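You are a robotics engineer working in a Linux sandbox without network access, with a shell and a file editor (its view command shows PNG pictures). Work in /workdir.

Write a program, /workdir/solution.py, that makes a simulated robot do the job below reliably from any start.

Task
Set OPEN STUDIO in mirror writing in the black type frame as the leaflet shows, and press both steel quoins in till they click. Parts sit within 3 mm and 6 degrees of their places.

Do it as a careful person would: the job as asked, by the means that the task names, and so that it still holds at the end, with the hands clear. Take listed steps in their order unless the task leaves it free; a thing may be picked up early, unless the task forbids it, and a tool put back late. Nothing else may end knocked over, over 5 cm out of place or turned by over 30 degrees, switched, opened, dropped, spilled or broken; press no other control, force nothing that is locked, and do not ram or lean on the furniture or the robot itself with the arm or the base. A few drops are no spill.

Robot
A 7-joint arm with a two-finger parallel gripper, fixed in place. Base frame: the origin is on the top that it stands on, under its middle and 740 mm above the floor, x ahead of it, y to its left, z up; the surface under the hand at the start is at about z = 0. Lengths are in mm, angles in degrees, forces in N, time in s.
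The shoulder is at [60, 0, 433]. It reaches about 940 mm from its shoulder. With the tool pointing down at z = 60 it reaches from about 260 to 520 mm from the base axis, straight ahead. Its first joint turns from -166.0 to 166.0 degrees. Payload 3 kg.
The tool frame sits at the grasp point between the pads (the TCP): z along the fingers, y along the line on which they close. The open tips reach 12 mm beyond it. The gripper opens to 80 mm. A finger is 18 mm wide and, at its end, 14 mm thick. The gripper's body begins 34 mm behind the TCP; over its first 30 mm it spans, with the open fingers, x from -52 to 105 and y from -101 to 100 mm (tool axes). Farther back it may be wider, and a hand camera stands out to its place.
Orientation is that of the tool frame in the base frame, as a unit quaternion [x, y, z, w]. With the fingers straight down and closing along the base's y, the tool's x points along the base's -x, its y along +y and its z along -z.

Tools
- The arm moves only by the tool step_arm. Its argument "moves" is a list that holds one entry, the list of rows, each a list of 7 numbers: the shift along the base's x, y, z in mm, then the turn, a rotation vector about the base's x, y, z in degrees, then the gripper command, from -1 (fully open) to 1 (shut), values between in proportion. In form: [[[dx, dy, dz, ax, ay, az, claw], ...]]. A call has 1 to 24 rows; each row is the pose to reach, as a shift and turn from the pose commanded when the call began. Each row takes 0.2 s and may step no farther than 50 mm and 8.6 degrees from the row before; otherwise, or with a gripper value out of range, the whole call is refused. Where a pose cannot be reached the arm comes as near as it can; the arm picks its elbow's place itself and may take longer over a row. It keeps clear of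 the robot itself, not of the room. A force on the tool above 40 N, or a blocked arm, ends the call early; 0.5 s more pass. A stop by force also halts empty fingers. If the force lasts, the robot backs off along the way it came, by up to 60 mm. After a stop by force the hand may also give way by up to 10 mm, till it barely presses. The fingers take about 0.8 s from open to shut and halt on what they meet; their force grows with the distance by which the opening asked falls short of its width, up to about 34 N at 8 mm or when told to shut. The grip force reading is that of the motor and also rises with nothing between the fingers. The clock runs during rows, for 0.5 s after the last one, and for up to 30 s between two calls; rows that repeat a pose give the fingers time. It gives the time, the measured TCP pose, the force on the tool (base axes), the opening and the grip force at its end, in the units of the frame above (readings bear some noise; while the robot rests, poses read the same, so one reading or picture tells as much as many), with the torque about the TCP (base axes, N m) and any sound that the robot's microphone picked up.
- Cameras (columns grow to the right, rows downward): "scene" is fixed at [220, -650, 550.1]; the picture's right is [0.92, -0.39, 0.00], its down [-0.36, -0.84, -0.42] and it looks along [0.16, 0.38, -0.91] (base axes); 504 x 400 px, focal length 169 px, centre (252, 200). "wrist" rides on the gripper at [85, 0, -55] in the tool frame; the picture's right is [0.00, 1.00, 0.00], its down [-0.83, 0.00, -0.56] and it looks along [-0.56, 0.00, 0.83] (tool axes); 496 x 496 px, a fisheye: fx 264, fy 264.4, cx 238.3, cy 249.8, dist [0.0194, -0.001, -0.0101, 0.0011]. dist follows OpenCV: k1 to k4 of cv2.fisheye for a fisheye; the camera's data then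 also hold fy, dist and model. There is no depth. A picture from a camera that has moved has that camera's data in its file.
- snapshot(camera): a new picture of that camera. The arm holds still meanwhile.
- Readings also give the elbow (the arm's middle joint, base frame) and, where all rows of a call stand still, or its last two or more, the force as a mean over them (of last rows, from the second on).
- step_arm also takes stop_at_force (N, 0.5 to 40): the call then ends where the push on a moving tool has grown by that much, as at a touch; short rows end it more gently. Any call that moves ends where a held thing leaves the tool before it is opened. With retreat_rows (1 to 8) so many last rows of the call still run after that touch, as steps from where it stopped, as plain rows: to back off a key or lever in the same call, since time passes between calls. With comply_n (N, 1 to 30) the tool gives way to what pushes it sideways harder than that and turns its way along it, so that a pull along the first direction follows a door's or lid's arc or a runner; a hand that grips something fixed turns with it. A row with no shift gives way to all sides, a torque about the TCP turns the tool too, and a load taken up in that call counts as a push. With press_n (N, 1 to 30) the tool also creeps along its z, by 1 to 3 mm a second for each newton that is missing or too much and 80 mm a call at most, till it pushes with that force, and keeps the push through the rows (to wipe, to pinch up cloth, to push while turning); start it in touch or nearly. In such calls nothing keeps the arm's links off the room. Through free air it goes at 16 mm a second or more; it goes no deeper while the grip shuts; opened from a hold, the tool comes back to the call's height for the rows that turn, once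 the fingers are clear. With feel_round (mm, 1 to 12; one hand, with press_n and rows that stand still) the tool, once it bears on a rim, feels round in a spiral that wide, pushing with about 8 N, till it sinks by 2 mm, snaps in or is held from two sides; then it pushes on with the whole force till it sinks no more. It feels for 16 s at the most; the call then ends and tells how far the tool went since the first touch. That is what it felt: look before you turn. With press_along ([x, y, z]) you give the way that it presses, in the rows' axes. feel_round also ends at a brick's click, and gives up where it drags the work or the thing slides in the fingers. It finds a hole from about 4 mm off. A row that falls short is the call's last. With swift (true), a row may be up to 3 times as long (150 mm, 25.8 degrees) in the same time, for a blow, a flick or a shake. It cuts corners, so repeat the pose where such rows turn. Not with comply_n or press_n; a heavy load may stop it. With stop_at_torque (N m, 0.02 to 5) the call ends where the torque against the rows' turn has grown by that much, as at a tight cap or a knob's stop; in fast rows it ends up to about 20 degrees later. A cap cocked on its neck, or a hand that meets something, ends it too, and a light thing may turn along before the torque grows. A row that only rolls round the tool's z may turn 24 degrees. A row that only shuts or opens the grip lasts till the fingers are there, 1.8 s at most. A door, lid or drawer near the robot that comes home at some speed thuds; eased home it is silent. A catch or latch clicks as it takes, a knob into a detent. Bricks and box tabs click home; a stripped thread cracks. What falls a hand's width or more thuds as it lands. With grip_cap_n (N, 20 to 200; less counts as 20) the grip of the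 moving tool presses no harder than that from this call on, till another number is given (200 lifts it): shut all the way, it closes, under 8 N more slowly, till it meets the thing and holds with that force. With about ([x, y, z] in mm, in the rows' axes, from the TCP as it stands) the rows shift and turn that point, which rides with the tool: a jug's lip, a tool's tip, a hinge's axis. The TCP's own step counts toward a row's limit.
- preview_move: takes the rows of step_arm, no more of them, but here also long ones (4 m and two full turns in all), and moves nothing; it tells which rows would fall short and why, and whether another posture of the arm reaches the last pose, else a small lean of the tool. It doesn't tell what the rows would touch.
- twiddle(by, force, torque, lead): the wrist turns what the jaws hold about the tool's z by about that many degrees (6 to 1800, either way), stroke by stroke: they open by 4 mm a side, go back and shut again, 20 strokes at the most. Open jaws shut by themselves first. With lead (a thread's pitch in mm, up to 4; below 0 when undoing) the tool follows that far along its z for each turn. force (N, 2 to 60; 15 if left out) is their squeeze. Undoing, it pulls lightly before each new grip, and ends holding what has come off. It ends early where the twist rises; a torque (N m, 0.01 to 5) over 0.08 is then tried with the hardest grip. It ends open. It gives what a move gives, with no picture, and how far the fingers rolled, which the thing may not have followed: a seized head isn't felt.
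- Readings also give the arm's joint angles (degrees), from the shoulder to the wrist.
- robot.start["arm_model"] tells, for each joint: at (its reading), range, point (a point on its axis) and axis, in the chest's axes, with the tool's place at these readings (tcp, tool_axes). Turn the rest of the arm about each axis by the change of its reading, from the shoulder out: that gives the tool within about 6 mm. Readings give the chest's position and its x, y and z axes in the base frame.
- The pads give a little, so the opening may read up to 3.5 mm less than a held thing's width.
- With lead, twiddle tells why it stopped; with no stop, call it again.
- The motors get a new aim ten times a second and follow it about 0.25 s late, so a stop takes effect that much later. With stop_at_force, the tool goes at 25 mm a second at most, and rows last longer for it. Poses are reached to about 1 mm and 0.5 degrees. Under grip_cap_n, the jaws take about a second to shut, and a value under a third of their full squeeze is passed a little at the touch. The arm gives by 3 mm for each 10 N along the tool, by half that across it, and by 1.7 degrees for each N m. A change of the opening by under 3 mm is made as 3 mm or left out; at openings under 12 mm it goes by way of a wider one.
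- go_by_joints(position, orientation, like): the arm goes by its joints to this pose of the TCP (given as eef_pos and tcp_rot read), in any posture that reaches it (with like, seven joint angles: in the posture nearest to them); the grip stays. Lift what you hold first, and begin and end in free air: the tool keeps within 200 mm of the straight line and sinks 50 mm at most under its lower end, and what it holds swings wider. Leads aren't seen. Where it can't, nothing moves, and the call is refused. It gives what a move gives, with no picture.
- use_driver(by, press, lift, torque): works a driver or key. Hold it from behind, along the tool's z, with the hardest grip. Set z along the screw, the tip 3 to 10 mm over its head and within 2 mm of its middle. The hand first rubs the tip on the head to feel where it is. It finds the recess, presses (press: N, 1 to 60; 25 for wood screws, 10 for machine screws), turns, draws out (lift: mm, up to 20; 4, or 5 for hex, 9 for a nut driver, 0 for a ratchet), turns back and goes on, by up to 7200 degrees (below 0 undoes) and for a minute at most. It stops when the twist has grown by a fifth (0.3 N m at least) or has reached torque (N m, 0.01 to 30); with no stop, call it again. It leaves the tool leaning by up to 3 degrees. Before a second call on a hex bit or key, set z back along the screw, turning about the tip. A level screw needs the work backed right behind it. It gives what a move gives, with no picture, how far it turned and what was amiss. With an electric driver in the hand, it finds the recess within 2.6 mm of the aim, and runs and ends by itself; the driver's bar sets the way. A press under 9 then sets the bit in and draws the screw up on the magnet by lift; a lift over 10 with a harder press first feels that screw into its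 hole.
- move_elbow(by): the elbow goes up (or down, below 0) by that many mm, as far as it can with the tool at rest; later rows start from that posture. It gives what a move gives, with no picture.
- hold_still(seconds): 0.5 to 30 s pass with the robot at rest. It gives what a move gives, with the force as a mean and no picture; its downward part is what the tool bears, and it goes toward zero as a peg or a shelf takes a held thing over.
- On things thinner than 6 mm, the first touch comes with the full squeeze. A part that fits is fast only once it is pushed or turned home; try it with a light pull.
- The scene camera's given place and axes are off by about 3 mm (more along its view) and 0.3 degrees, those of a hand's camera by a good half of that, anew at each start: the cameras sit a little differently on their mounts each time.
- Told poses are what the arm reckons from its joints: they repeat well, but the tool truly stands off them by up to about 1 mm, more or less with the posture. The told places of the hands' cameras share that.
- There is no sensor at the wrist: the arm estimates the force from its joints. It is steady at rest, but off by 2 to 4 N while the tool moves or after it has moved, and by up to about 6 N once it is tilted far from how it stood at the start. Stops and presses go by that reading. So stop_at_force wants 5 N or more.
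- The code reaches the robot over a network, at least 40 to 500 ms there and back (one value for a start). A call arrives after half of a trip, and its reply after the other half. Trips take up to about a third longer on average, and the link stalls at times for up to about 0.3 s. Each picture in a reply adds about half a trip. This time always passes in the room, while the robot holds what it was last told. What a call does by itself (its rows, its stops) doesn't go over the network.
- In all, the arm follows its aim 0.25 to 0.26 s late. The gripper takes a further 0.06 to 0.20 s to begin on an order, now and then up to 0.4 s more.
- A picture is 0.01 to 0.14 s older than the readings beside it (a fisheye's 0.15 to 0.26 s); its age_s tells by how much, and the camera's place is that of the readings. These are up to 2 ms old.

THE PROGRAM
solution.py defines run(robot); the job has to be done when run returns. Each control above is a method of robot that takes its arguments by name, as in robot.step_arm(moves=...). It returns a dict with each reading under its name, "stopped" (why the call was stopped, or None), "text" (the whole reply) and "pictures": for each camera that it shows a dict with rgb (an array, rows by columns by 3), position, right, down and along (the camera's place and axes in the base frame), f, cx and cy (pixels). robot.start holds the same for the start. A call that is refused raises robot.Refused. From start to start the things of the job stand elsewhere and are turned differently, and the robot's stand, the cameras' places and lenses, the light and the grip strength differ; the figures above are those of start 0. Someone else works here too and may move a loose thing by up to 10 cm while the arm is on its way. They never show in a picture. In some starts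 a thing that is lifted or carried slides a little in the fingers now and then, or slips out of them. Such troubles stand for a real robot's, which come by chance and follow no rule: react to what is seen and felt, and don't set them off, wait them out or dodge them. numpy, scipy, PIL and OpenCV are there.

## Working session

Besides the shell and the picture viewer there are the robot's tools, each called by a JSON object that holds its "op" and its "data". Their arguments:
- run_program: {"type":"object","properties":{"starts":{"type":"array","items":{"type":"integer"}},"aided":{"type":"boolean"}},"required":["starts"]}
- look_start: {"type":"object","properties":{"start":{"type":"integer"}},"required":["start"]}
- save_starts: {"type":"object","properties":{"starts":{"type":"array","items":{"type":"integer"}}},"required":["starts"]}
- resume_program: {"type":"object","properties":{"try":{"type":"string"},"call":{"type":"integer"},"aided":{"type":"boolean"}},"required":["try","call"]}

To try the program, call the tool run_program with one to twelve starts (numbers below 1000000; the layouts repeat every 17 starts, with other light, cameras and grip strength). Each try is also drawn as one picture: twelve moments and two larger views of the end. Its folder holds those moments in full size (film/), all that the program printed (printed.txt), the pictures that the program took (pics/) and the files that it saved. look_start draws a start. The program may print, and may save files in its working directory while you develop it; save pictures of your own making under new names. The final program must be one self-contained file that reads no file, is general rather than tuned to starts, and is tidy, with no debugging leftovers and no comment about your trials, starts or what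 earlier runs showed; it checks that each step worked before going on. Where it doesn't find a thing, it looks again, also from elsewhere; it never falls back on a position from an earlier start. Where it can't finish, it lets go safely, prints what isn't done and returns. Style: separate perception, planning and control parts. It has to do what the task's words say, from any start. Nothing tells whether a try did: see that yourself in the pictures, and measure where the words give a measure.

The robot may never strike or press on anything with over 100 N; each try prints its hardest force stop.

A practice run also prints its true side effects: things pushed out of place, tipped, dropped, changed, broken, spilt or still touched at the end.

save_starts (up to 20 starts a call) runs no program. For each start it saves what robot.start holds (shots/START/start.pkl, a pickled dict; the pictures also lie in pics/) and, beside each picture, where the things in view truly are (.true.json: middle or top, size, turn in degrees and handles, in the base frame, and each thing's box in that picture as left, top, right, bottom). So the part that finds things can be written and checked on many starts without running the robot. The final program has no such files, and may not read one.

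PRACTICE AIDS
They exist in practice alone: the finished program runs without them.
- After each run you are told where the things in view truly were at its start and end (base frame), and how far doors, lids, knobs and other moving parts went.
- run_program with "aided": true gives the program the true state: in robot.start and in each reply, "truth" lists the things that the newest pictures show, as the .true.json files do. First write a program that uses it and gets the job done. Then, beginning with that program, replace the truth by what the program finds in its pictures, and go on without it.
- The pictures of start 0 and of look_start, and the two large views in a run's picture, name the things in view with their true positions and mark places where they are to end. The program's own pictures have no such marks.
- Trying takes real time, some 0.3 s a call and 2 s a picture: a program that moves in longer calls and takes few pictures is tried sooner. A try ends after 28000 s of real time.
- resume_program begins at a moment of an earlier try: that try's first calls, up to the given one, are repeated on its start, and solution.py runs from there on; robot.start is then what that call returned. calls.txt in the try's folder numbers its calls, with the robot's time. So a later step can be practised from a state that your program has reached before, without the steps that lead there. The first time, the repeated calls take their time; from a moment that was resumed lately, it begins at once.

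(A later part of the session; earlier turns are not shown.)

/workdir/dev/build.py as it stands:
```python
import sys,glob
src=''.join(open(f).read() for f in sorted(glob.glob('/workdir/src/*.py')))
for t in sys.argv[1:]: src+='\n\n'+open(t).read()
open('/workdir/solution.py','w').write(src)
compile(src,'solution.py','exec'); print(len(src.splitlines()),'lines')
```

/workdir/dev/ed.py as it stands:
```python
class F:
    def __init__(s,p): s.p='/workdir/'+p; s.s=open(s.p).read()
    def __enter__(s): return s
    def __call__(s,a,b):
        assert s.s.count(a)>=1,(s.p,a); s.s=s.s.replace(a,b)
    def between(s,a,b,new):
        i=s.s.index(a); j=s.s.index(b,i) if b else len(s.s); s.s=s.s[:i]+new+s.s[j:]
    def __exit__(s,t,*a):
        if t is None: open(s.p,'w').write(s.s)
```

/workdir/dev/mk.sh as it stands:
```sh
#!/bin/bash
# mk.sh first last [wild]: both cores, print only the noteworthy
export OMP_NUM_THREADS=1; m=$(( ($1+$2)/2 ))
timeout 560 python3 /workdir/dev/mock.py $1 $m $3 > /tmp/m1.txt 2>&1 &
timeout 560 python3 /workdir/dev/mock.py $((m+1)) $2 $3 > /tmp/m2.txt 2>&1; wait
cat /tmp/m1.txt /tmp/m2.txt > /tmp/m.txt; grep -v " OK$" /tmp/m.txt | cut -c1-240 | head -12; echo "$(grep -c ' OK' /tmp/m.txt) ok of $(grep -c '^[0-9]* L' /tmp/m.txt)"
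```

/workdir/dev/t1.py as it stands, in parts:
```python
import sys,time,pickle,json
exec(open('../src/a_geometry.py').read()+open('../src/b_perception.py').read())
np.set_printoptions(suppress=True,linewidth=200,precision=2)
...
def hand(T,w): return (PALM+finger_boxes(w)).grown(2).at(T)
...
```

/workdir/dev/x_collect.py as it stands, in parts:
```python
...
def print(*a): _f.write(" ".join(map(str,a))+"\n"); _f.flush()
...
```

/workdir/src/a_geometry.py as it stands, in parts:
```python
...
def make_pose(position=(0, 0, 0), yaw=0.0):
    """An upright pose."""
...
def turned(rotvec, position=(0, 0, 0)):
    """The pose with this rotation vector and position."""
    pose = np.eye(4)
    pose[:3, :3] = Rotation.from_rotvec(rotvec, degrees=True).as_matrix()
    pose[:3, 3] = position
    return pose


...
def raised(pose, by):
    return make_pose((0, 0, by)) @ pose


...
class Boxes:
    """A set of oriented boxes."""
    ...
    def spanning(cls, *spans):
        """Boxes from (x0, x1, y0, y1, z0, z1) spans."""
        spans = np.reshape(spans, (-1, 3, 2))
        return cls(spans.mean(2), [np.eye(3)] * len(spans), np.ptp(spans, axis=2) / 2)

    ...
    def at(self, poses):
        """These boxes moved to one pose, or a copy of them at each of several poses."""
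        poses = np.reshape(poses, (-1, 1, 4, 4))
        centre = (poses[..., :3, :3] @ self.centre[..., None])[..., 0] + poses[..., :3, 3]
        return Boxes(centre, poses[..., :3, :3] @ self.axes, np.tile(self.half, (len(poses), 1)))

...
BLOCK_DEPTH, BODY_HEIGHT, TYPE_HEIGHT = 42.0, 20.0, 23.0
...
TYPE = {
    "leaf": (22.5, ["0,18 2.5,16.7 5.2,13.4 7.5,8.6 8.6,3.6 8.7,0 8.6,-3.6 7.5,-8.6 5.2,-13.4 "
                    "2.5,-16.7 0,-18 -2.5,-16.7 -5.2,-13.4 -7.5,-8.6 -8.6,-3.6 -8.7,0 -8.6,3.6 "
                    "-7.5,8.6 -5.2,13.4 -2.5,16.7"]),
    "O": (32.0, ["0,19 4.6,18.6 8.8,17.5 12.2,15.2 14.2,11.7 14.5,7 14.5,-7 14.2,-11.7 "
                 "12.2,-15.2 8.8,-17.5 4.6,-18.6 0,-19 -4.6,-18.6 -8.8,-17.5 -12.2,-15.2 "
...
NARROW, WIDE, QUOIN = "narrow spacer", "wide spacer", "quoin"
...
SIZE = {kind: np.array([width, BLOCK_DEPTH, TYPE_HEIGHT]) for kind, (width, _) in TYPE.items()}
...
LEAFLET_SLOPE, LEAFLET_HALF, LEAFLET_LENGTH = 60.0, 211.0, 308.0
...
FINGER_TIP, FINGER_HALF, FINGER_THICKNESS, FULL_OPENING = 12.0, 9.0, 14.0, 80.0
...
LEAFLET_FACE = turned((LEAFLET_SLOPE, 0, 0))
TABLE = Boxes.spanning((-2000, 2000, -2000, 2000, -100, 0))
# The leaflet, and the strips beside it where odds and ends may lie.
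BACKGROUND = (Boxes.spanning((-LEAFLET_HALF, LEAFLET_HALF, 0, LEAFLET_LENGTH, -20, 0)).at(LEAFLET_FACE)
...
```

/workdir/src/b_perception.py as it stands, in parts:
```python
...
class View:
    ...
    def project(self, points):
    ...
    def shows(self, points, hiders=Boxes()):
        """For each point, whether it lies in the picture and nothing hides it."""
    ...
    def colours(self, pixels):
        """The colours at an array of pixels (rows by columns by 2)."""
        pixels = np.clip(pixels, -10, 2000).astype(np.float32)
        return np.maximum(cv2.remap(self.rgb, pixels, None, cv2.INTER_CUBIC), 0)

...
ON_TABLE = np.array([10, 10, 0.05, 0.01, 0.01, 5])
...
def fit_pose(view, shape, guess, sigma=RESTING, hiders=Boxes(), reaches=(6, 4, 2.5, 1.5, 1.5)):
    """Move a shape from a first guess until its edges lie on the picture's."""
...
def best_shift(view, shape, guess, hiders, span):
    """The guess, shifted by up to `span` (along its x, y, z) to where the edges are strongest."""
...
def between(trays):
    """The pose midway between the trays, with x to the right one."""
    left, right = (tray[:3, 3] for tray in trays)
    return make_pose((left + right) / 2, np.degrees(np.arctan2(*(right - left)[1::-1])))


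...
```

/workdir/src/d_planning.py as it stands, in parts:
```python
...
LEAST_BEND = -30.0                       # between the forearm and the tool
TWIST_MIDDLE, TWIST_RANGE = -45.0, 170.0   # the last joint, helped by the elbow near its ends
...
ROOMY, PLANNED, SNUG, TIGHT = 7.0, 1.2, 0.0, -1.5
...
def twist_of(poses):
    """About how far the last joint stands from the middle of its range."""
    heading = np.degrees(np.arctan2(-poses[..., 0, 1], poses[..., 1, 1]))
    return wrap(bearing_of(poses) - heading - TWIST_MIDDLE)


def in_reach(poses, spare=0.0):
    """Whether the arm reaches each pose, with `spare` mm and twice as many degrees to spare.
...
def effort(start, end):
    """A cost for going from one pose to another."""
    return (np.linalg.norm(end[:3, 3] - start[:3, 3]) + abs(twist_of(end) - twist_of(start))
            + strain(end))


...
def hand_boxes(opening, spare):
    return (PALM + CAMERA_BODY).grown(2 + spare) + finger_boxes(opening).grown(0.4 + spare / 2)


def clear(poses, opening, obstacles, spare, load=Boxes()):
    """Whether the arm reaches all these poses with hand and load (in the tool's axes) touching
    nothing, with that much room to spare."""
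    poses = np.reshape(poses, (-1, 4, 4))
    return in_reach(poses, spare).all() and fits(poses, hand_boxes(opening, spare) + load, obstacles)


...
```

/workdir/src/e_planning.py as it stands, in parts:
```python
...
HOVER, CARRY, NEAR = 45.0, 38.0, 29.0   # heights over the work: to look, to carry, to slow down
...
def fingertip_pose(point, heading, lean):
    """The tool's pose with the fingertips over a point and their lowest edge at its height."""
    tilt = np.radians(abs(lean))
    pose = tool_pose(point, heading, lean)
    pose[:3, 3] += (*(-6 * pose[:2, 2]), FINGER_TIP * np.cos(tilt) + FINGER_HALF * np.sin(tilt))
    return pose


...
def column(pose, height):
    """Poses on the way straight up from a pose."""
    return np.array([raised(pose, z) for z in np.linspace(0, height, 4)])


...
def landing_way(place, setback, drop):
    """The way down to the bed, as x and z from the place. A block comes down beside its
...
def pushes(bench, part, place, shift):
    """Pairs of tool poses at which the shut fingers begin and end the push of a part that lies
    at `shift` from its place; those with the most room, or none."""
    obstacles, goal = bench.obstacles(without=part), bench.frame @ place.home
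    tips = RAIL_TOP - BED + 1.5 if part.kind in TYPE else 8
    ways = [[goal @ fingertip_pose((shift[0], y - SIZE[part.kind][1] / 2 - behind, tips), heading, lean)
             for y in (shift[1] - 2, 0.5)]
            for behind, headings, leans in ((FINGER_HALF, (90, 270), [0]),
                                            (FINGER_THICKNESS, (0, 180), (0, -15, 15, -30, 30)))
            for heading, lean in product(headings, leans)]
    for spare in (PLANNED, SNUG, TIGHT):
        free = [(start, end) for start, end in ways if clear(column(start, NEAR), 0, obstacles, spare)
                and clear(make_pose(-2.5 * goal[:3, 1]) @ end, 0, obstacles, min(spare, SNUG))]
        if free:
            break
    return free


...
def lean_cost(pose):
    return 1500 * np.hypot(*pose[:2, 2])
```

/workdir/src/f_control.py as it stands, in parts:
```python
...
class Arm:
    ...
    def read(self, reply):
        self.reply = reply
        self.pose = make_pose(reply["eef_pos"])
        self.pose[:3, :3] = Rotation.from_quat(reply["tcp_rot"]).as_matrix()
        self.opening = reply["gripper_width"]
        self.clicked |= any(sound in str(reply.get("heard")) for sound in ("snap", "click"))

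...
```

```bash
cd /workdir && python3 - <<'E'
exec(open('/workdir/dev/ed.py').read())
with F('src/e_planning.py') as f:
    f.between('def landing_way(','def pushes(','''def landing_way(place, setback, drop):
    """The way down to the bed, as x and z from the place. A block comes down beside its
    neighbour and slides up to it. The last of a line first does so above the rail, to make room,
    and sinks through the middle of its gap; from far behind, it lines up on the rail instead."""
    if place.kind not in TYPE:
        return [(0, NEAR), (0, drop)]
    middle = -place.play / 2
    if not place.play:
        return [(-4, NEAR), (-4, 1), (0.3, 1), (0, 0)]
    if setback > BLOCK_DEPTH:
        return [(2, NEAR), (2, 1), (-place.play - 0.3, 1), (middle - 0.3, 0)]
    return [(-4, NEAR), (-4, 16), (0.3, 16), (middle, 16), (middle, 1), (0, 1), (middle / 3, 0)]


''')
E
cat src/b_perception.py
```

```text
# ======================================================================================
# Perception: pictures, edge models and pose fitting
# ======================================================================================

class View:
    """A picture with its camera. `mount` corrects the told camera pose (shift, turn), `gain`
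    its colour cast; `hand` is the part of the robot that is in the way."""

    def __init__(self, picture, mount=np.zeros(6), hand=Boxes(), gain=np.ones(3)):
        self.picture, self.hand = picture, hand
        self.rgb = (picture["rgb"] * gain).astype(np.float32)
        told = np.eye(4)
        told[:3, :3] = np.column_stack([picture[k] for k in ("right", "down", "along")])
        told[:3, 3] = picture["position"]
        self.pose = told @ turned(mount[3:], mount[:3])
        self.eye = self.pose[:3, 3]
        self.fisheye = picture.get("model") == "fisheye"

    def project(self, points):
        x, y, z = np.moveaxis((points - self.eye) @ self.pose[:3, :3], -1, 0)
        lens = self.picture
        if self.fisheye:
            radius = np.hypot(x, y) + 1e-9
            angle = np.arctan2(radius, z)
            scale = angle * np.polyval([*lens["dist"][::-1], 1], angle ** 2) / radius
        else:
            scale = 1 / np.maximum(z, 1e-6)
        return np.stack([lens["cx"] + lens["f"] * x * scale,
                         lens["cy"] + lens.get("fy", lens["f"]) * y * scale], -1)

    def shows(self, points, hiders=Boxes()):
        """For each point, whether it lies in the picture and nothing hides it."""
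        height, width = self.rgb.shape[:2]
        u, v = self.project(points).T
        inside = (u > 4) & (u < width - 5) & (v > 4) & (v < height - 5)
        if self.fisheye:
            inside &= np.hypot(u - self.picture["cx"], v - self.picture["cy"]) < 0.55 * width
        inside[inside] = ~(self.hand + hiders).hide(self.eye, points[inside])
        return inside

    def colours(self, pixels):
        """The colours at an array of pixels (rows by columns by 2)."""
        pixels = np.clip(pixels, -10, 2000).astype(np.float32)
        return np.maximum(cv2.remap(self.rgb, pixels, None, cv2.INTER_CUBIC), 0)

    def from_above(self, centre, half, step, hiders=Boxes()):
        """A square of a level plane as seen from above (rows along y), and where it is seen."""
        line = np.arange(-round(half / step), round(half / step) + 1) * step
        x, y = np.meshgrid(centre[0] + line, centre[1] + line)
        points = np.dstack([x, y, np.full_like(x, centre[2])])
        seen = self.shows(points.reshape(-1, 3), hiders).reshape(x.shape)
        return self.colours(self.project(points)), seen, points


# What an edge looks like: lighter outside, darker outside, either, or either with wood inside.
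LIGHTER, DARKER, EITHER, WOODEN = 1, -1, 0, 2


@dataclass
class Edges:
    """Points on edges, their direction, the outward way, and what they look like."""
    points: np.ndarray
    along: np.ndarray
    outward: np.ndarray
    polarity: np.ndarray

    @classmethod
    def line(cls, start, end, outward, polarity=EITHER, step=1.5):
        start, end = np.array(start, float), np.array(end, float)
        length = np.linalg.norm(end - start)
        trim = min(1.0, length / 4) if length > 6 else length / 4
        share = np.linspace(trim, length - trim, max(2, round(length / step))) / length
        n = len(share)
        return cls(start + share[:, None] * (end - start), np.tile(unit(end - start), (n, 1)),
                   np.tile(np.array(outward, float), (n, 1)), np.full(n, polarity))

    @classmethod
    def polygon(cls, corners, z, polarity=EITHER, step=1.5):
        """The sides of a level polygon with clockwise corners."""
        corners = np.array(corners, float)
        return cls.join([cls.line((*a, z), (*b, z), unit(np.array([a[1] - b[1], b[0] - a[0], 0])),
                                  polarity, step)
                         for a, b in zip(corners, np.roll(corners, -1, 0))])

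    @classmethod
    def rectangle(cls, span, z, polarity=EITHER, step=1.5):
        x0, x1, y0, y1 = span
        return cls.polygon([(x0, y1), (x1, y1), (x1, y0), (x0, y0)], z, polarity, step)

    @classmethod
    def join(cls, sets):
        return cls(*[np.concatenate(field) for field in zip(*[vars(e).values() for e in sets])])

    def where(self, keep):
        return Edges(*[field[keep] for field in vars(self).values()])

    def facing(self, eye):
        return np.sum(self.outward * (eye - self.points), 1) > 0

    def at(self, pose):
        turn = pose[:3, :3].T
        return Edges(apply(pose, self.points), self.along @ turn, self.outward @ turn,
                     self.polarity)


def box_edges(size, eye):
    """The edges of a wooden box as seen from the eye."""
    half, middle, axes = np.array(size) / 2, np.array([0, 0, size[2] / 2]), np.eye(3)
    lines = []
    for k, s, t in product(range(3), (-1, 1), (-1, 1)):
        a, b = s * axes[(k + 1) % 3], t * axes[(k + 2) % 3]
        centre = middle + (a + b) * half
        lit = [n @ unit(eye - centre) > 0.04 for n in (a, b)]
        if any(lit):
            lines.append(Edges.line(centre - axes[k] * half, centre + axes[k] * half,
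                                    b if lit[0] else a, WOODEN,
                                    size[k] / (40 if size[k] > 99 else 20)))
    return Edges.join(lines)


class Glyph:
    """The raised face of a type block."""
    SCALE, SPAN = 10, 60

    def __init__(self, width, outlines):
        self.half = np.array([width, BLOCK_DEPTH]) / 2
        polygons = [np.array([p.split(",") for p in text.split()], float) for text in outlines]
        self.rim = Edges.join([Edges.polygon(p, TYPE_HEIGHT, LIGHTER, 1.2) for p in polygons])
        self.mask = np.zeros((self.SCALE * self.SPAN,) * 2, np.uint8)
        cv2.fillPoly(self.mask, [self.cells(p) for p in polygons], 1)

    def cells(self, points):
        cells = np.round((points[..., :2] + self.SPAN / 2) * self.SCALE)
        return np.clip(cells, 0, self.SCALE * self.SPAN - 1).astype(np.int32)

    def covers(self, points):
        cells = self.cells(points)
        return self.mask[cells[..., 1], cells[..., 0]] > 0

    def shades(self, points, eye):
        """Whether the line of sight through each point passes through the relief."""
        sight = (eye - points) / np.maximum(eye[2] - points[:, 2:], 1)
        return np.any([self.covers(points + sight * (z - points[:, 2:]))
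                       for z in np.linspace(BODY_HEIGHT, TYPE_HEIGHT, 4)], 0)

    def edges(self, eye):
        """The border of the inked patch: the relief's foot on the near side, else its top."""
        rim = self.rim.at(np.eye(4))
        rim.points[rim.facing(eye), 2] = BODY_HEIGHT + 0.2
        beside = rim.points + 0.7 * rim.outward
        behind = eye + (beside - eye) * (BODY_HEIGHT - eye[2]) / (beside[:, 2:] - eye[2])
        rim.polarity = np.where((abs(behind[:, :2]) < self.half).all(1), LIGHTER, EITHER)
        return rim.where(~self.shades(rim.points + rim.outward, eye))


GLYPHS = {kind: Glyph(*block) for kind, block in TYPE.items()}
CLOSE_VIEW = 185.0   # nearer than this, the edges of a block's body show well


def part_shape(kind):
    """A function that gives the edges of a part for an eye in the part's own axes."""
    x, y, z = SIZE[kind]

    def block(eye):
        glyph = GLYPHS[kind]
        if np.linalg.norm(eye) > CLOSE_VIEW:
            return glyph.edges(eye)
        body = box_edges((x, y, BODY_HEIGHT), eye)
        plain = ~glyph.shades(body.points - 1.5 * body.outward, eye)
        return Edges.join([glyph.edges(eye), body.where(plain)])

    def spacer(eye):
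        return box_edges((x, y, z), eye)

    def quoin(eye):
        core = [Edges.line((2 - x / 2, s * QUOIN_CORE, z), (x / 2 - 2, s * QUOIN_CORE, z),
                           (0, s, 0), LIGHTER) for s in (-1, 1) if s * eye[1] > -25]
        top = Edges.rectangle((-x / 2, x / 2, -y / 2, y / 2), z - 0.3)
        return Edges.join([*core, top.where(abs(top.points[:, 1]) > 4)])

    return block if kind in TYPE else quoin if kind == QUOIN else spacer


def frame_shape(eye):
    (a, b), (c, d) = FRAME_OUTER, FRAME_INNER
    outer = Edges.rectangle((-a, a, -b, b), RAIL_TOP, LIGHTER, 3)
    inner = Edges.rectangle((-c, c, -d, d), RAIL_TOP - 1.5, DARKER, 5)
    return Edges.join([outer.where(~outer.facing(eye)), inner.where(inner.facing(eye)),
                       Edges.rectangle(LABEL, RAIL_TOP, DARKER)])


def tray_shape(eye):
    a, b = TRAY_HALF
    rim = Edges.rectangle((-a, a, -b, b), TRAY_RIM, LIGHTER, 6)
    rim.points[rim.facing(eye), 2] = 0
    return rim


def leaflet_shape(eye):
    return Edges.join([Edges.polygon(p, 0, LIGHTER, 3) for p in LEAFLET_PRINTS]).at(LEAFLET_FACE)


def edge_axes(view, edges):
    """The pixels of edge points, and the ways along and out across them in the picture."""
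    pixels = view.project(edges.points)
    along = unit(view.project(edges.points + 0.1 * edges.along) - pixels)
    normal = along[:, ::-1] * (-1, 1)
    outward = view.project(edges.points + 0.1 * edges.outward) - pixels
    return pixels, along, normal * np.where(np.sum(normal * outward, 1) < 0, -1, 1)[:, None]


def edge_contrast(inside, outside, polarity):
    """How strong an edge is, from the colours on its two sides. Warm counts as light, so that
    wood stands out even from ink that glares."""
    change = outside - inside
    wood = ramp((inside[..., 0] + 4) / (inside[..., 2] + 4), 1.05, 1.25)
    unsigned = np.sqrt(np.mean(change ** 2, -1)) * np.where(polarity == WOODEN, wood, 1)
    return np.where(abs(polarity) == 1, polarity * (change @ (0.8, 0.35, -0.25)), unsigned)


def find_edges(view, edges, reach):
    """Search across each edge, `reach` pixels either way. Gives the normals in the picture,
    how far along them the edges were found, and their contrast (0 where there is none)."""
    pixels, along, normal = edge_axes(view, edges)
    steps = np.arange(-round(2 * reach) - 3, round(2 * reach) + 4) / 2
    across = pixels[:, None] + steps[:, None] * normal[:, None]
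    profile = np.mean([view.colours(across + k * along[:, None]) for k in (-1, 0, 1)], 0)
    score = edge_contrast(profile[:, :-4], profile[:, 4:], edges.polarity[:, None])
    before, middle, after = score[:, :-2], score[:, 1:-1], score[:, 2:]
    peaks = np.where((middle >= before) & (middle >= after), np.maximum(middle, 0), 0)
    best = np.argmax(np.sqrt(peaks) * (1 - 0.4 * (steps[3:-3] / reach) ** 2), 1)
    a, b, c, peak = (field[np.arange(len(best)), best] for field in (before, middle, after, peaks))
    offset = steps[best + 3] + np.clip(0.25 * (a - c) / np.minimum(a - 2 * b + c, -1e-6), -0.5, 0.5)
    return normal, offset, peak


@dataclass
class Evidence:
    """Edge offsets in pixels, their weights, and their slopes by a shift and a turn of the
    thing and of the camera, each in its own axes."""
    offset: np.ndarray
    weight: np.ndarray
    by_pose: np.ndarray
    by_camera: np.ndarray
    seen: float


def edges_in_view(view, shape, pose, hiders):
    """The edges of a shape that the camera sees, and which share of them that is."""
    edges = shape(apply(inverse(pose), view.eye)).at(pose)
    shown = view.shows(edges.points, hiders)
    return edges.where(shown), shown.mean() if shown.sum() >= 8 else 0.0


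def gather_evidence(view, shape, pose, hiders, reach):
    placed, seen = edges_in_view(view, shape, pose, hiders)
    if not seen:
        return None
    normal, offset, contrast = find_edges(view, placed, reach)
    pixels = view.project(placed.points)
    slope = np.column_stack([np.sum(normal * (view.project(placed.points + 0.1 * axis) - pixels), 1)
                             for axis in np.eye(3)]) / 0.1

    def slopes(frame):
        local = slope @ frame[:3, :3]
        return np.hstack([local, np.radians(np.cross(apply(inverse(frame), placed.points), local))])

    return Evidence(offset, np.clip((contrast - 6) / 20, 0, 1), slopes(pose), -slopes(view.pose),
                    seen)


def robust_step(slopes, offset, weight, pull, sigma, scale):
    """The least squares step on the offsets, with outliers weighed down and with a prior
    that asks for the step `pull`, give or take `sigma`."""
    step = np.zeros(slopes.shape[1])
    for widen in (3, 2, 1, 1, 1):
        trust = weight / (1 + ((offset - slopes @ step) / (scale * widen)) ** 2) ** 2
        weighted = slopes.T * trust
        step = np.linalg.solve(weighted @ slopes + np.diag(sigma ** -2.0),
                               weighted @ offset + pull / sigma ** 2)
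    return step


# How far a pose may be from its first guess, by its own x, y, z and the turns about them.
RESTING = np.array([5, 5, 0.3, 0.03, 0.03, 8])
ON_TABLE = np.array([10, 10, 0.05, 0.01, 0.01, 5])


@dataclass
class Fit:
    pose: np.ndarray
    support: float = 0.0   # how well the picture bears out the edges in view, both ways, 0 to 1
    agreeing: float = 0.0  # the share of the edges in view that it bears out
    seen: float = 0.0      # the share of the edges that is in view


def fit_pose(view, shape, guess, sigma=RESTING, hiders=Boxes(), reaches=(6, 4, 2.5, 1.5, 1.5)):
    """Move a shape from a first guess until its edges lie on the picture's."""
    pose = guess
    for reach in reaches:
        found = gather_evidence(view, shape, pose, hiders, reach)
        if found is None:
            return Fit(guess)
        back = inverse(pose) @ guess
        pull = np.r_[back[:3, 3], rotvec_of(back)]
        step = robust_step(found.by_pose, found.offset, found.weight, pull, sigma, 0.5 * reach)
        pose = pose @ turned(step[3:], step[:3])
    agrees = (abs(found.offset - found.by_pose @ step) < 0.9) * np.minimum(1, 3 * found.weight)
    telling = unit(found.by_pose[:, :2]) ** 2
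    along_x, along_y = agrees @ telling / np.maximum(telling.sum(0), 1)
    return Fit(pose, float(np.sqrt(along_x * along_y)), agrees.mean(), found.seen)


def best_shift(view, shape, guess, hiders, span):
    """The guess, shifted by up to `span` (along its x, y, z) to where the edges are strongest."""
    edges, seen = edges_in_view(view, shape, guess, hiders)
    if not seen:
        return guess
    shifts = np.array(list(product(*[np.arange(-s, s + 0.1) for s in span])))
    pixels = view.project(edges.points + (shifts @ guess[:3, :3].T)[:, None])
    normal = 1.2 * edge_axes(view, edges)[2]
    inside, outside = view.colours(pixels - normal), view.colours(pixels + normal)
    score = np.tanh(edge_contrast(inside, outside, edges.polarity) / 35).mean(1)
    return guess @ make_pose(shifts[np.argmax(score)])


def fit_part(view, kind, guess, hiders=Boxes(), span=(4, 4, 0)):
    """The pose of a resting part near a guess."""
    shape, best = part_shape(kind), Fit(guess)
    for turn in (0, -2.5, 2.5) if kind in SPACERS else (0,):
        if best.support < 0.7:
            start = best_shift(view, shape, guess @ make_pose(yaw=turn), hiders, span)
            fit = fit_pose(view, shape, start, RESTING, hiders, (4, 2.5, 1.5, 1.5))
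            best = max(fit, best, key=lambda f: f.support)
    return best


def fit_held(view, kind, guess, closing):
    """The pose of a part that is held across its axis `closing`. It may have slid between the
    pads or turned about that axis."""
    shape, across = part_shape(kind), np.arange(3) == closing
    start = best_shift(view, shape, guess, Boxes(), np.where(across, 1, (2, 2, 0)))
    firm = fit_pose(view, shape, start, np.r_[0.6, 0.6, 0.2, 0.2, 0.2, 0.2], reaches=(3, 2, 1.5))
    sigma = np.r_[np.where(across, 0.4, 4), np.where(across, 8, 0.3)]
    starts = [best_shift(view, shape, guess @ turned(across * tilt), Boxes(), np.where(across, 0, 9))
              for tilt in ((0,) if firm.agreeing > 0.8 else (0, -7, 7, -15, 15))]
    slid = max((fit_pose(view, shape, start, sigma, reaches=(5, 3, 2, 1.5, 1.5)) for start in starts),
               key=lambda fit: fit.agreeing)
    return slid if slid.agreeing > firm.agreeing + 0.12 else firm


def calibrate_mount(views, frame):
    """The hand camera's error on its mount, from views of the frame from several sides.
    Gives that correction, the frame's pose and the least support among the views."""
    mount = np.zeros(6)
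    sigma = np.array([10, 10, 0.05, 0.01, 0.01, 5, 3, 3, 3, 0.25, 0.25, 0.25])
    for reach in (8, 5, 3, 2, 1.5, 1.5):
        found = [gather_evidence(View(v.picture, mount, v.hand), frame_shape, frame, Boxes(), reach)
                 for v in views]
        if any(f is None for f in found):
            return mount, frame, 0.0
        pull = np.r_[0, 0, -frame[2, 3], 0, 0, 0, -mount]
        step = robust_step(np.vstack([np.hstack([f.by_pose, f.by_camera]) for f in found]),
                           np.concatenate([f.offset for f in found]),
                           np.concatenate([f.weight for f in found]), pull, sigma, 0.5 * reach)
        frame = frame @ make_pose(step[:3], step[5])
        mount = mount + step[6:]
    return mount, frame, min(np.mean((abs(f.offset) < 0.8) & (f.weight > 0.2)) for f in found)


def balance_white(views, frame):
    """The gains that make the frame's bed grey."""
    bed = apply(frame, list(product(range(-60, 61, 10), range(-40, 51, 10), [BED])))
    colour = np.median(np.vstack([v.colours(v.project(bed)[None])[0][v.shows(bed)] for v in views]), 0)
    return colour.mean() / colour


# ======================================================================================
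# Perception: finding things without a first guess
# ======================================================================================

def tones(rgb):
    """Logarithmic lightness, redness and yellowness."""
    red, green, blue = np.moveaxis(np.log(rgb + 4), -1, 0)
    return green, red - green, green - blue


def stencil(paint, half, step, yaw):
    """A square template: `paint` gives its values from points in the turned thing's axes."""
    line = np.arange(-round(half / step), round(half / step) + 1) * step
    x, y = np.meshgrid(line, line)
    return paint(np.dstack([x, y]) @ make_pose(yaw=yaw)[:2, :2]).astype(np.float32)


def band(points, half, inner, outer):
    """Even weights, adding up to 1, on a band between two offsets of a rectangle."""
    beyond = (abs(points) - half).max(-1)
    inside = (beyond > inner) & (beyond <= outer)
    return inside / inside.sum()


def best_matches(image, points, paint, half, yaws, count, apart):
    """The poses, with their scores, at which a turned template answers most to an image."""
    step = points[0, 1, 0] - points[0, 0, 0]
    answers = np.array([cv2.filter2D(image.astype(np.float32), -1, stencil(paint, half, step, yaw),
                                     borderType=cv2.BORDER_CONSTANT) for yaw in yaws])
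    score, matches = answers.max(0), []
    for _ in range(count):
        cell = np.unravel_index(np.argmax(score), score.shape)
        yaw = yaws[np.argmax(answers[:, cell[0], cell[1]])]
        matches.append((make_pose((*points[cell][:2], 0), yaw), float(score[cell])))
        score[np.linalg.norm(points - points[cell], axis=2) < apart] = -np.inf
    return matches


def find_trays(views):
    """The two red-brown trays, left and right as seen from the robot, or None."""
    maps, weights = [], []
    for view in views:
        rgb, seen, points = view.from_above((*SHOULDER[:2], TRAY_RIM), 1050, 6, STAND)
        _, red, yellow = tones(cv2.GaussianBlur(rgb, (0, 0), 1))
        maps.append(np.where(seen, ramp(red, 0.14, 0.27) * (yellow < 0.6), 0.3))
        weights.append(1e-9 + seen * (100 / np.linalg.norm(points - view.eye, axis=2)) ** 4)
    wood = np.average(maps, 0, weights)
    half = TRAY_HALF.mean()
    matches = best_matches(wood, points, lambda p: band(p, half, -half, 0) - band(p, half, 0, 28),
                           225, np.arange(0, 90, 5), 5, 200)
    pairs = []
    for (left, a), (right, b) in product(matches, matches):
        line = right[:2, 3] - left[:2, 3]
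        yaw = np.degrees(np.arctan2(line[1], line[0]))
        turns = [wrap(yaw_of(tray) - yaw, 90) for tray in (left, right)]
        robot = apply(inverse(make_pose(left[:3, 3], yaw)), SHOULDER)
        if 440 < np.hypot(*line) < 660 and robot[1] < 0 and max(map(abs, turns)) < 20:
            pairs.append((min(a, b), [make_pose(tray[:3, 3], yaw + turn)
                                      for tray, turn in zip((left, right), turns)]))
    score, trays = max(pairs, key=lambda pair: pair[0], default=(0, None))
    return trays if score > 0.3 else None


def between(trays):
    """The pose midway between the trays, with x to the right one."""
    left, right = (tray[:3, 3] for tray in trays)
    return make_pose((left + right) / 2, np.degrees(np.arctan2(*(right - left)[1::-1])))


def find_leaflet(view, trays):
    """The leaflet behind the trays, by the two dark prints at its foot."""
    edges = leaflet_shape(None)
    sides = np.array([edges.points + k * edges.outward for k in (3, -3)])
    guesses = np.array([between(trays) @ make_pose((x, y, 0), yaw) for x, y, yaw in
                        product(range(-72, 61, 4), range(120, 181, 4), range(-6, 7, 2))])
    points = (np.einsum("gij,spj->gspi", guesses[:, :3, :3], sides)
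              + guesses[:, None, None, :3, 3])
    light = tones(view.colours(view.project(points).reshape(len(guesses), -1, 2)))[0]
    outside, inside = np.moveaxis(light.reshape(len(guesses), 2, -1), 1, 0)
    best = guesses[np.argmax(np.clip(outside - inside, -1, 1).mean(1))]
    return fit_pose(view, leaflet_shape, best, ON_TABLE)


def find_frame(view, around, hiders=Boxes()):
    """The black frame, the right way round by its label."""
    rgb, seen, points = view.from_above((*around[:2], RAIL_TOP), 330, 3)
    light, red, _ = tones(rgb)
    dark = ramp(np.percentile(light[seen], 70) - light, 0.1, 0.7) * ramp(red, 0.45, 0.2)
    matches = best_matches(np.where(seen, dark, 0.3), points,
                           lambda p: band(p, FRAME_OUTER, -13, 0) - band(p, FRAME_OUTER, 3, 15),
                           145, np.arange(0, 180, 3), 1, 0)
    guesses = [matches[0][0] @ make_pose(yaw=yaw) for yaw in (0, 180)]
    fits = [fit_pose(view, frame_shape, guess, ON_TABLE, hiders) for guess in guesses]
    x0, x1, y0, y1 = LABEL
    label = np.array([[(x, (y0 + y1) / 2 + y, RAIL_TOP) for x in np.linspace(x0 + 2, x1 - 2, 15)]
                      for y in (-2, 2)])
    return max(fits, key=lambda f: f.support + np.mean(
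        tones(view.colours(view.project(apply(f.pose, label))))[0]))


def darkness(kind, points):
    """Where the top of a type block or a quoin is dark."""
    return GLYPHS[kind].covers(points) if kind in TYPE else abs(points[..., 1]) < QUOIN_CORE


def top_pattern(kind):
    """Template weights for the top of a part: positive where it is light."""
    half = SIZE[kind][:2] / 2

    def paint(points):
        if kind in SPACERS:
            return band(points, half, -8, 0) - band(points, half, 1, 8)
        inside = (abs(points) < half).all(-1)
        dark = darkness(kind, points) & inside
        return (inside & ~dark) / np.sum(inside & ~dark) - dark / dark.sum()

    return paint


def likeness(view, kind, pose, hiders):
    """How well the top of a supposed part shows the colours of its kind, from 0 to 1."""
    x, y, z = SIZE[kind]
    grid = np.array(list(product(np.arange(0.8 - x / 2, x / 2 - 0.5),
                                 np.arange(0.8 - y / 2, y / 2 - 0.5), [min(z, BODY_HEIGHT)])))
    grid = grid[view.shows(apply(pose, grid), hiders)]
    if len(grid) < 100:
        return 0.0
    rgb = view.colours(view.project(apply(pose, grid))[None])[0]
    light, red, yellow = tones(rgb)
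    warmth = red + yellow
    if kind in SPACERS:
        return float(np.median(warmth) > 0.2 and (np.median(red - yellow) > 0.15) == (kind == NARROW))
    dark = (darkness(kind, grid) if kind == QUOIN else
            GLYPHS[kind].shades(grid, apply(inverse(pose), view.eye)))
    if dark.all() or not dark.any() or (np.median(warmth[~dark]) < 0.14) != (kind == QUOIN):
        return 0.0
    if kind in TYPE and (np.median(red[dark]) < -0.1) != (kind == "leaf"):
        return 0.0
    cues = [light + warmth, rgb @ (1, 0, -1)] if kind in TYPE else [light]
    return max(0.0, *(np.corrcoef(cue, ~dark)[0, 1] for cue in cues))


def guess_parts(view, kinds, hiders):
    """Rough poses, as kind and pose of the top, for parts around the point under the camera."""
    height = TYPE_HEIGHT + 2
    rgb, seen, points = view.from_above((*view.eye[:2], height), min(1.4 * view.eye[2], 230), 1.5,
                                        hiders)
    light, red, yellow = tones(rgb)
    contrast = np.tanh((light + red - cv2.GaussianBlur(light + red, (0, 0), 4)) / 0.15)
    warmth = cv2.GaussianBlur(red + yellow, (0, 0), 1)
    inked = np.where(contrast > 0, contrast, contrast * ramp(warmth, 0.7, 0.35))
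    features = {NARROW: [red - yellow], WIDE: [contrast, red + yellow],
                QUOIN: [np.where(contrast > 0, contrast * (2 * ramp(warmth, 0.5, 0.2) - 1), inked)]}
    for kind in kinds:
        half = np.hypot(*SIZE[kind][:2]) / 2 + (8 if kind in SPACERS else 0)
        yaws = np.arange(0, 180 if kind in REVERSIBLE else 360, min(7.5, 220 / half))
        for image in features.get(kind, [inked]):
            image = np.where(seen, image, np.median(image[seen]))
            for pose, _ in best_matches(image, points, top_pattern(kind), half, yaws, 4, 14):
                yield kind, raised(pose, height)
```

```bash
cd /workdir && awk 'length>100{print FILENAME":"FNR": "length}' src/*.py | wc -l; awk 'length>100{print substr(FILENAME,5,1)":"FNR": "$0}' src/*.py; python3 -m pyflakes --version 2>&1 | head -1
```

```text
19
a:183: RIBS = Boxes.spanning(*[(x - 0.8, x + 0.8, -68.75, -50.5, 0, 9.5) for x in (-63.2, -14.4, 14.4, 63.2)])
a:231: BACKGROUND = (Boxes.spanning((-LEAFLET_HALF, LEAFLET_HALF, 0, LEAFLET_LENGTH, -20, 0)).at(LEAFLET_FACE)
b:347:     starts = [best_shift(view, shape, guess @ turned(across * tilt), Boxes(), np.where(across, 0, 9))
b:349:     slid = max((fit_pose(view, shape, start, sigma, reaches=(5, 3, 2, 1.5, 1.5)) for start in starts),
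b:376:     colour = np.median(np.vstack([v.colours(v.project(bed)[None])[0][v.shows(bed)] for v in views]), 0)
b:511:         return float(np.median(warmth) > 0.2 and (np.median(red - yellow) > 0.15) == (kind == NARROW))
d:49:             & (abs(twist_of(poses)) < TWIST_RANGE - 2 * spare) & ((bend > LEAST_BEND) | (spare <= 0)))
d:87:     return in_reach(poses, spare).all() and fits(poses, hand_boxes(opening, spare) + load, obstacles)
e:14:     where the fingers have room, and one of `drops` above the bed. The last block of a line has `play`
e:109:         return make_pose(height * at[:3, 2] / at[2, 2]) @ at if self.slanting else raised(at, height)
e:148:             cost = ((25 if for_setting else 8) * abs(lean) + heights[height] + 5 * abs(shift) + 25 * abs(drag)
e:190:     ways = [[goal @ fingertip_pose((shift[0], y - SIZE[part.kind][1] / 2 - behind, tips), heading, lean)
e:196:         free = [(start, end) for start, end in ways if clear(column(start, NEAR), 0, obstacles, spare)
g:79:         """Tries at finding the trays: with the scene camera, then by looking round with the hand."""
g:88:         """The trays, the leaflet and the frame as fitted in a view from high above them, or None."""
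g:98:                 trays = [fit.pose if fit.support > 0.4 else tray for fit, tray in zip(fitted, trays)]
g:110:             twists = sorted((-135, -45, 45, 135), key=lambda t: (abs(t - now) > 45, t * np.sign(now)))
g:217:         if not -4 < arm.opening - grip.width < (grip.opening - grip.width - 4 if grip.skew else 1.5):
g:296:         for start, end in sorted(ways, key=lambda way: effort(arm.pose, way[0]) + lean_cost(way[0])):
python3.13: No module named pyflakes
```

```bash
cd /workdir && python3 - <<'E'
exec(open('/workdir/dev/ed.py').read())
with F('src/a_geometry.py') as f:
    f('''RIBS = Boxes.spanning(*[(x - 0.8, x + 0.8, -68.75, -50.5, 0, 9.5) for x in (-63.2, -14.4, 14.4, 63.2)])''',
'''RIBS = Boxes.spanning(*[(x - 0.8, x + 0.8, -68.75, -50.5, 0, 9.5)
                        for x in (-63.2, -14.4, 14.4, 63.2)])''')
    f.between('# The leaflet, and the strips',None,'''LEAFLET_SHEET = Boxes.spanning((-LEAFLET_HALF, LEAFLET_HALF, 0, LEAFLET_LENGTH, -20, 0))
# The leaflet, and the strips beside it where odds and ends may lie.
BACKGROUND = LEAFLET_SHEET.at(LEAFLET_FACE) + Boxes.spanning(
    (-700, -LEAFLET_HALF - 60, 40, 300, 0, 80), (LEAFLET_HALF + 60, 700, 40, 300, 0, 80))
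''')
with F('src/b_perception.py') as f:
    f.between('''    starts = [best_shift(view, shape, guess @ turned(across''','''    return slid if''','''    tilts = (0,) if firm.agreeing > 0.8 else (0, -7, 7, -15, 15)
    starts = [best_shift(view, shape, guess @ turned(across * tilt), Boxes(), 9 * ~across)
              for tilt in tilts]
    fits = [fit_pose(view, shape, start, sigma, reaches=(5, 3, 2, 1.5, 1.5)) for start in starts]
    slid = max(fits, key=lambda fit: fit.agreeing)
''')
    f('''    colour = np.median(np.vstack([v.colours(v.project(bed)[None])[0][v.shows(bed)] for v in views]), 0)
''','''    samples = [view.colours(view.project(bed)[None])[0][view.shows(bed)] for view in views]
    colour = np.median(np.vstack(samples), 0)
''')
    f('''        return float(np.median(warmth) > 0.2 and (np.median(red - yellow) > 0.15) == (kind == NARROW))
''','''        is_red = np.median(red - yellow) > 0.15
        return float(np.median(warmth) > 0.2 and is_red == (kind == NARROW))
''')
    f("    fits = [fit_pose(view, shape, start, sigma,","    loose = [fit_pose(view, shape, start, sigma,")
    f("slid = max(fits, key","slid = max(loose, key")
    f("    fits = [fit_pose(view, frame_shape, guess, ON_TABLE, hiders) for guess in guesses]","    both_ways = [fit_pose(view, frame_shape, guess, ON_TABLE, hiders) for guess in guesses]")
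    f("    return max(fits, key=lambda f: f.support + np.mean(","    return max(both_ways, key=lambda f: f.support + np.mean(")
with F('src/d_planning.py') as f:
    f('''            & (abs(twist_of(poses)) < TWIST_RANGE - 2 * spare) & ((bend > LEAST_BEND) | (spare <= 0)))''',
'''            & (abs(twist_of(poses)) < TWIST_RANGE - 2 * spare)
            & ((bend > LEAST_BEND) | (spare <= 0)))''')
    f('''    poses = np.reshape(poses, (-1, 4, 4))
    return in_reach(poses, spare).all() and fits(poses, hand_boxes(opening, spare) + load, obstacles)''',
'''    poses, body = np.reshape(poses, (-1, 4, 4)), hand_boxes(opening, spare) + load
    return in_reach(poses, spare).all() and fits(poses, body, obstacles)''')
with F('src/e_planning.py') as f:
    f('''    where the fingers have room, and one of `drops` above the bed. The last block of a line has `play`
    between its neighbour and the rail. The other fields record the work done there."""''',
'''    where the fingers have room, and one of `drops` above the bed. The last block of a line has
    `play` between its neighbour and the rail. The other fields record the work done there."""''')
    f('''        return make_pose(height * at[:3, 2] / at[2, 2]) @ at if self.slanting else raised(at, height)''',
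'''        way = at[:3, 2] / at[2, 2] if self.slanting else np.array([0, 0, 1])
        return make_pose(height * way) @ at''')
    f('''            cost = ((25 if for_setting else 8) * abs(lean) + heights[height] + 5 * abs(shift) + 25 * abs(drag)
                    + 25 * abs(skew) - 50 * play)''','''            cost = ((25 if for_setting else 8) * abs(lean) + heights[height] + 5 * abs(shift)
                    + 25 * abs(drag) + 25 * abs(skew) - 50 * play)''')
    f.between('''    ways = [[goal @ fingertip_pose((shift[0]''','''        if free:
            break
    return free''','''    back = -SIZE[part.kind][1] / 2
    ways = [[goal @ fingertip_pose((shift[0], y + back - behind, tips), heading, lean)
             for y in (shift[1] - 2, 0.5)]
            for behind, headings, leans in ((FINGER_HALF, (90, 270), [0]),
                                            (FINGER_THICKNESS, (0, 180), (0, -15, 15, -30, 30)))
            for heading, lean in product(headings, leans)]
    for spare in (PLANNED, SNUG, TIGHT):
        free = [(start, end) for start, end in ways
                if clear(column(start, NEAR), 0, obstacles, spare)
                and clear(make_pose(-2.5 * goal[:3, 1]) @ end, 0, obstacles, min(spare, SNUG))]
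''')
with F('src/g_job.py') as f:
    f('"""Tries at finding the trays: with the scene camera, then by looking round with the hand."""','"""Tries at finding the trays: with the scene camera, then looking round with the hand."""')
    f('"""The trays, the leaflet and the frame as fitted in a view from high above them, or None."""','"""The trays, the leaflet and the frame as seen from high above them, or None."""')
    f('''                trays = [fit.pose if fit.support > 0.4 else tray for fit, tray in zip(fitted, trays)]''',
'''                trays = [fit.pose if fit.support > 0.4 else tray
                         for fit, tray in zip(fitted, trays)]''')
    f('''            twists = sorted((-135, -45, 45, 135), key=lambda t: (abs(t - now) > 45, t * np.sign(now)))''',
'''            twists = sorted((-135, -45, 45, 135),
                            key=lambda twist: (abs(twist - now) > 45, twist * np.sign(now)))''')
    f('''        if not -4 < arm.opening - grip.width < (grip.opening - grip.width - 4 if grip.skew else 1.5):''',
'''        widest = grip.opening - 4 if grip.skew else grip.width + 1.5
        if not grip.width - 4 < arm.opening < widest:''')
    f('''        for start, end in sorted(ways, key=lambda way: effort(arm.pose, way[0]) + lean_cost(way[0])):''',
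'''        ways.sort(key=lambda way: effort(arm.pose, way[0]) + lean_cost(way[0]))
        for start, end in ways:''')
E
awk 'length>100{print substr(FILENAME,5,1)":"FNR": "$0}' src/*.py
python3 dev/build.py; python3 - <<'E'
import ast,re
s=open('/workdir/solution.py').read(); t=ast.parse(s)
names=set()
for n in ast.walk(t):
    if isinstance(n,(ast.FunctionDef,ast.ClassDef)): names.add(n.name)
    if isinstance(n,ast.Name) and isinstance(n.ctx,ast.Store): names.add(n.id)
    if isinstance(n,ast.Attribute) and isinstance(n.ctx,ast.Store): names.add(n.attr)
print([n for n in names if len(re.findall(r'\b%s\b'%n,s))<2])
E
bash dev/mk.sh 0 33
```

```text
1903 lines
['run', '__add__']
6 L6 6s 477 OK quoin did not click x1;
34 ok of 34
```

```bash
cd /workdir && rm -rf src_bak5 && cp -r src src_bak5 && python3 dev/build.py dev/hooks.py && ls runs/025_start108 runs/025_start108/film && cat runs/025_start108/printed.txt
```

```text
1994 lines
runs/025_start108:
calls.txt
dev.txt
film
film.png
log.pkl
pics
printed.txt
solution.py

runs/025_start108/film:
00_0s.png
01_41s.png
02_67s.png
03_104s.png
04_147s.png
05_185s.png
06_259s.png
07_322s.png
08_446s.png
09_613s.png
10_680s.png
11_773s.png
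OPEN STUDIO is set and both quoins have clicked.
```

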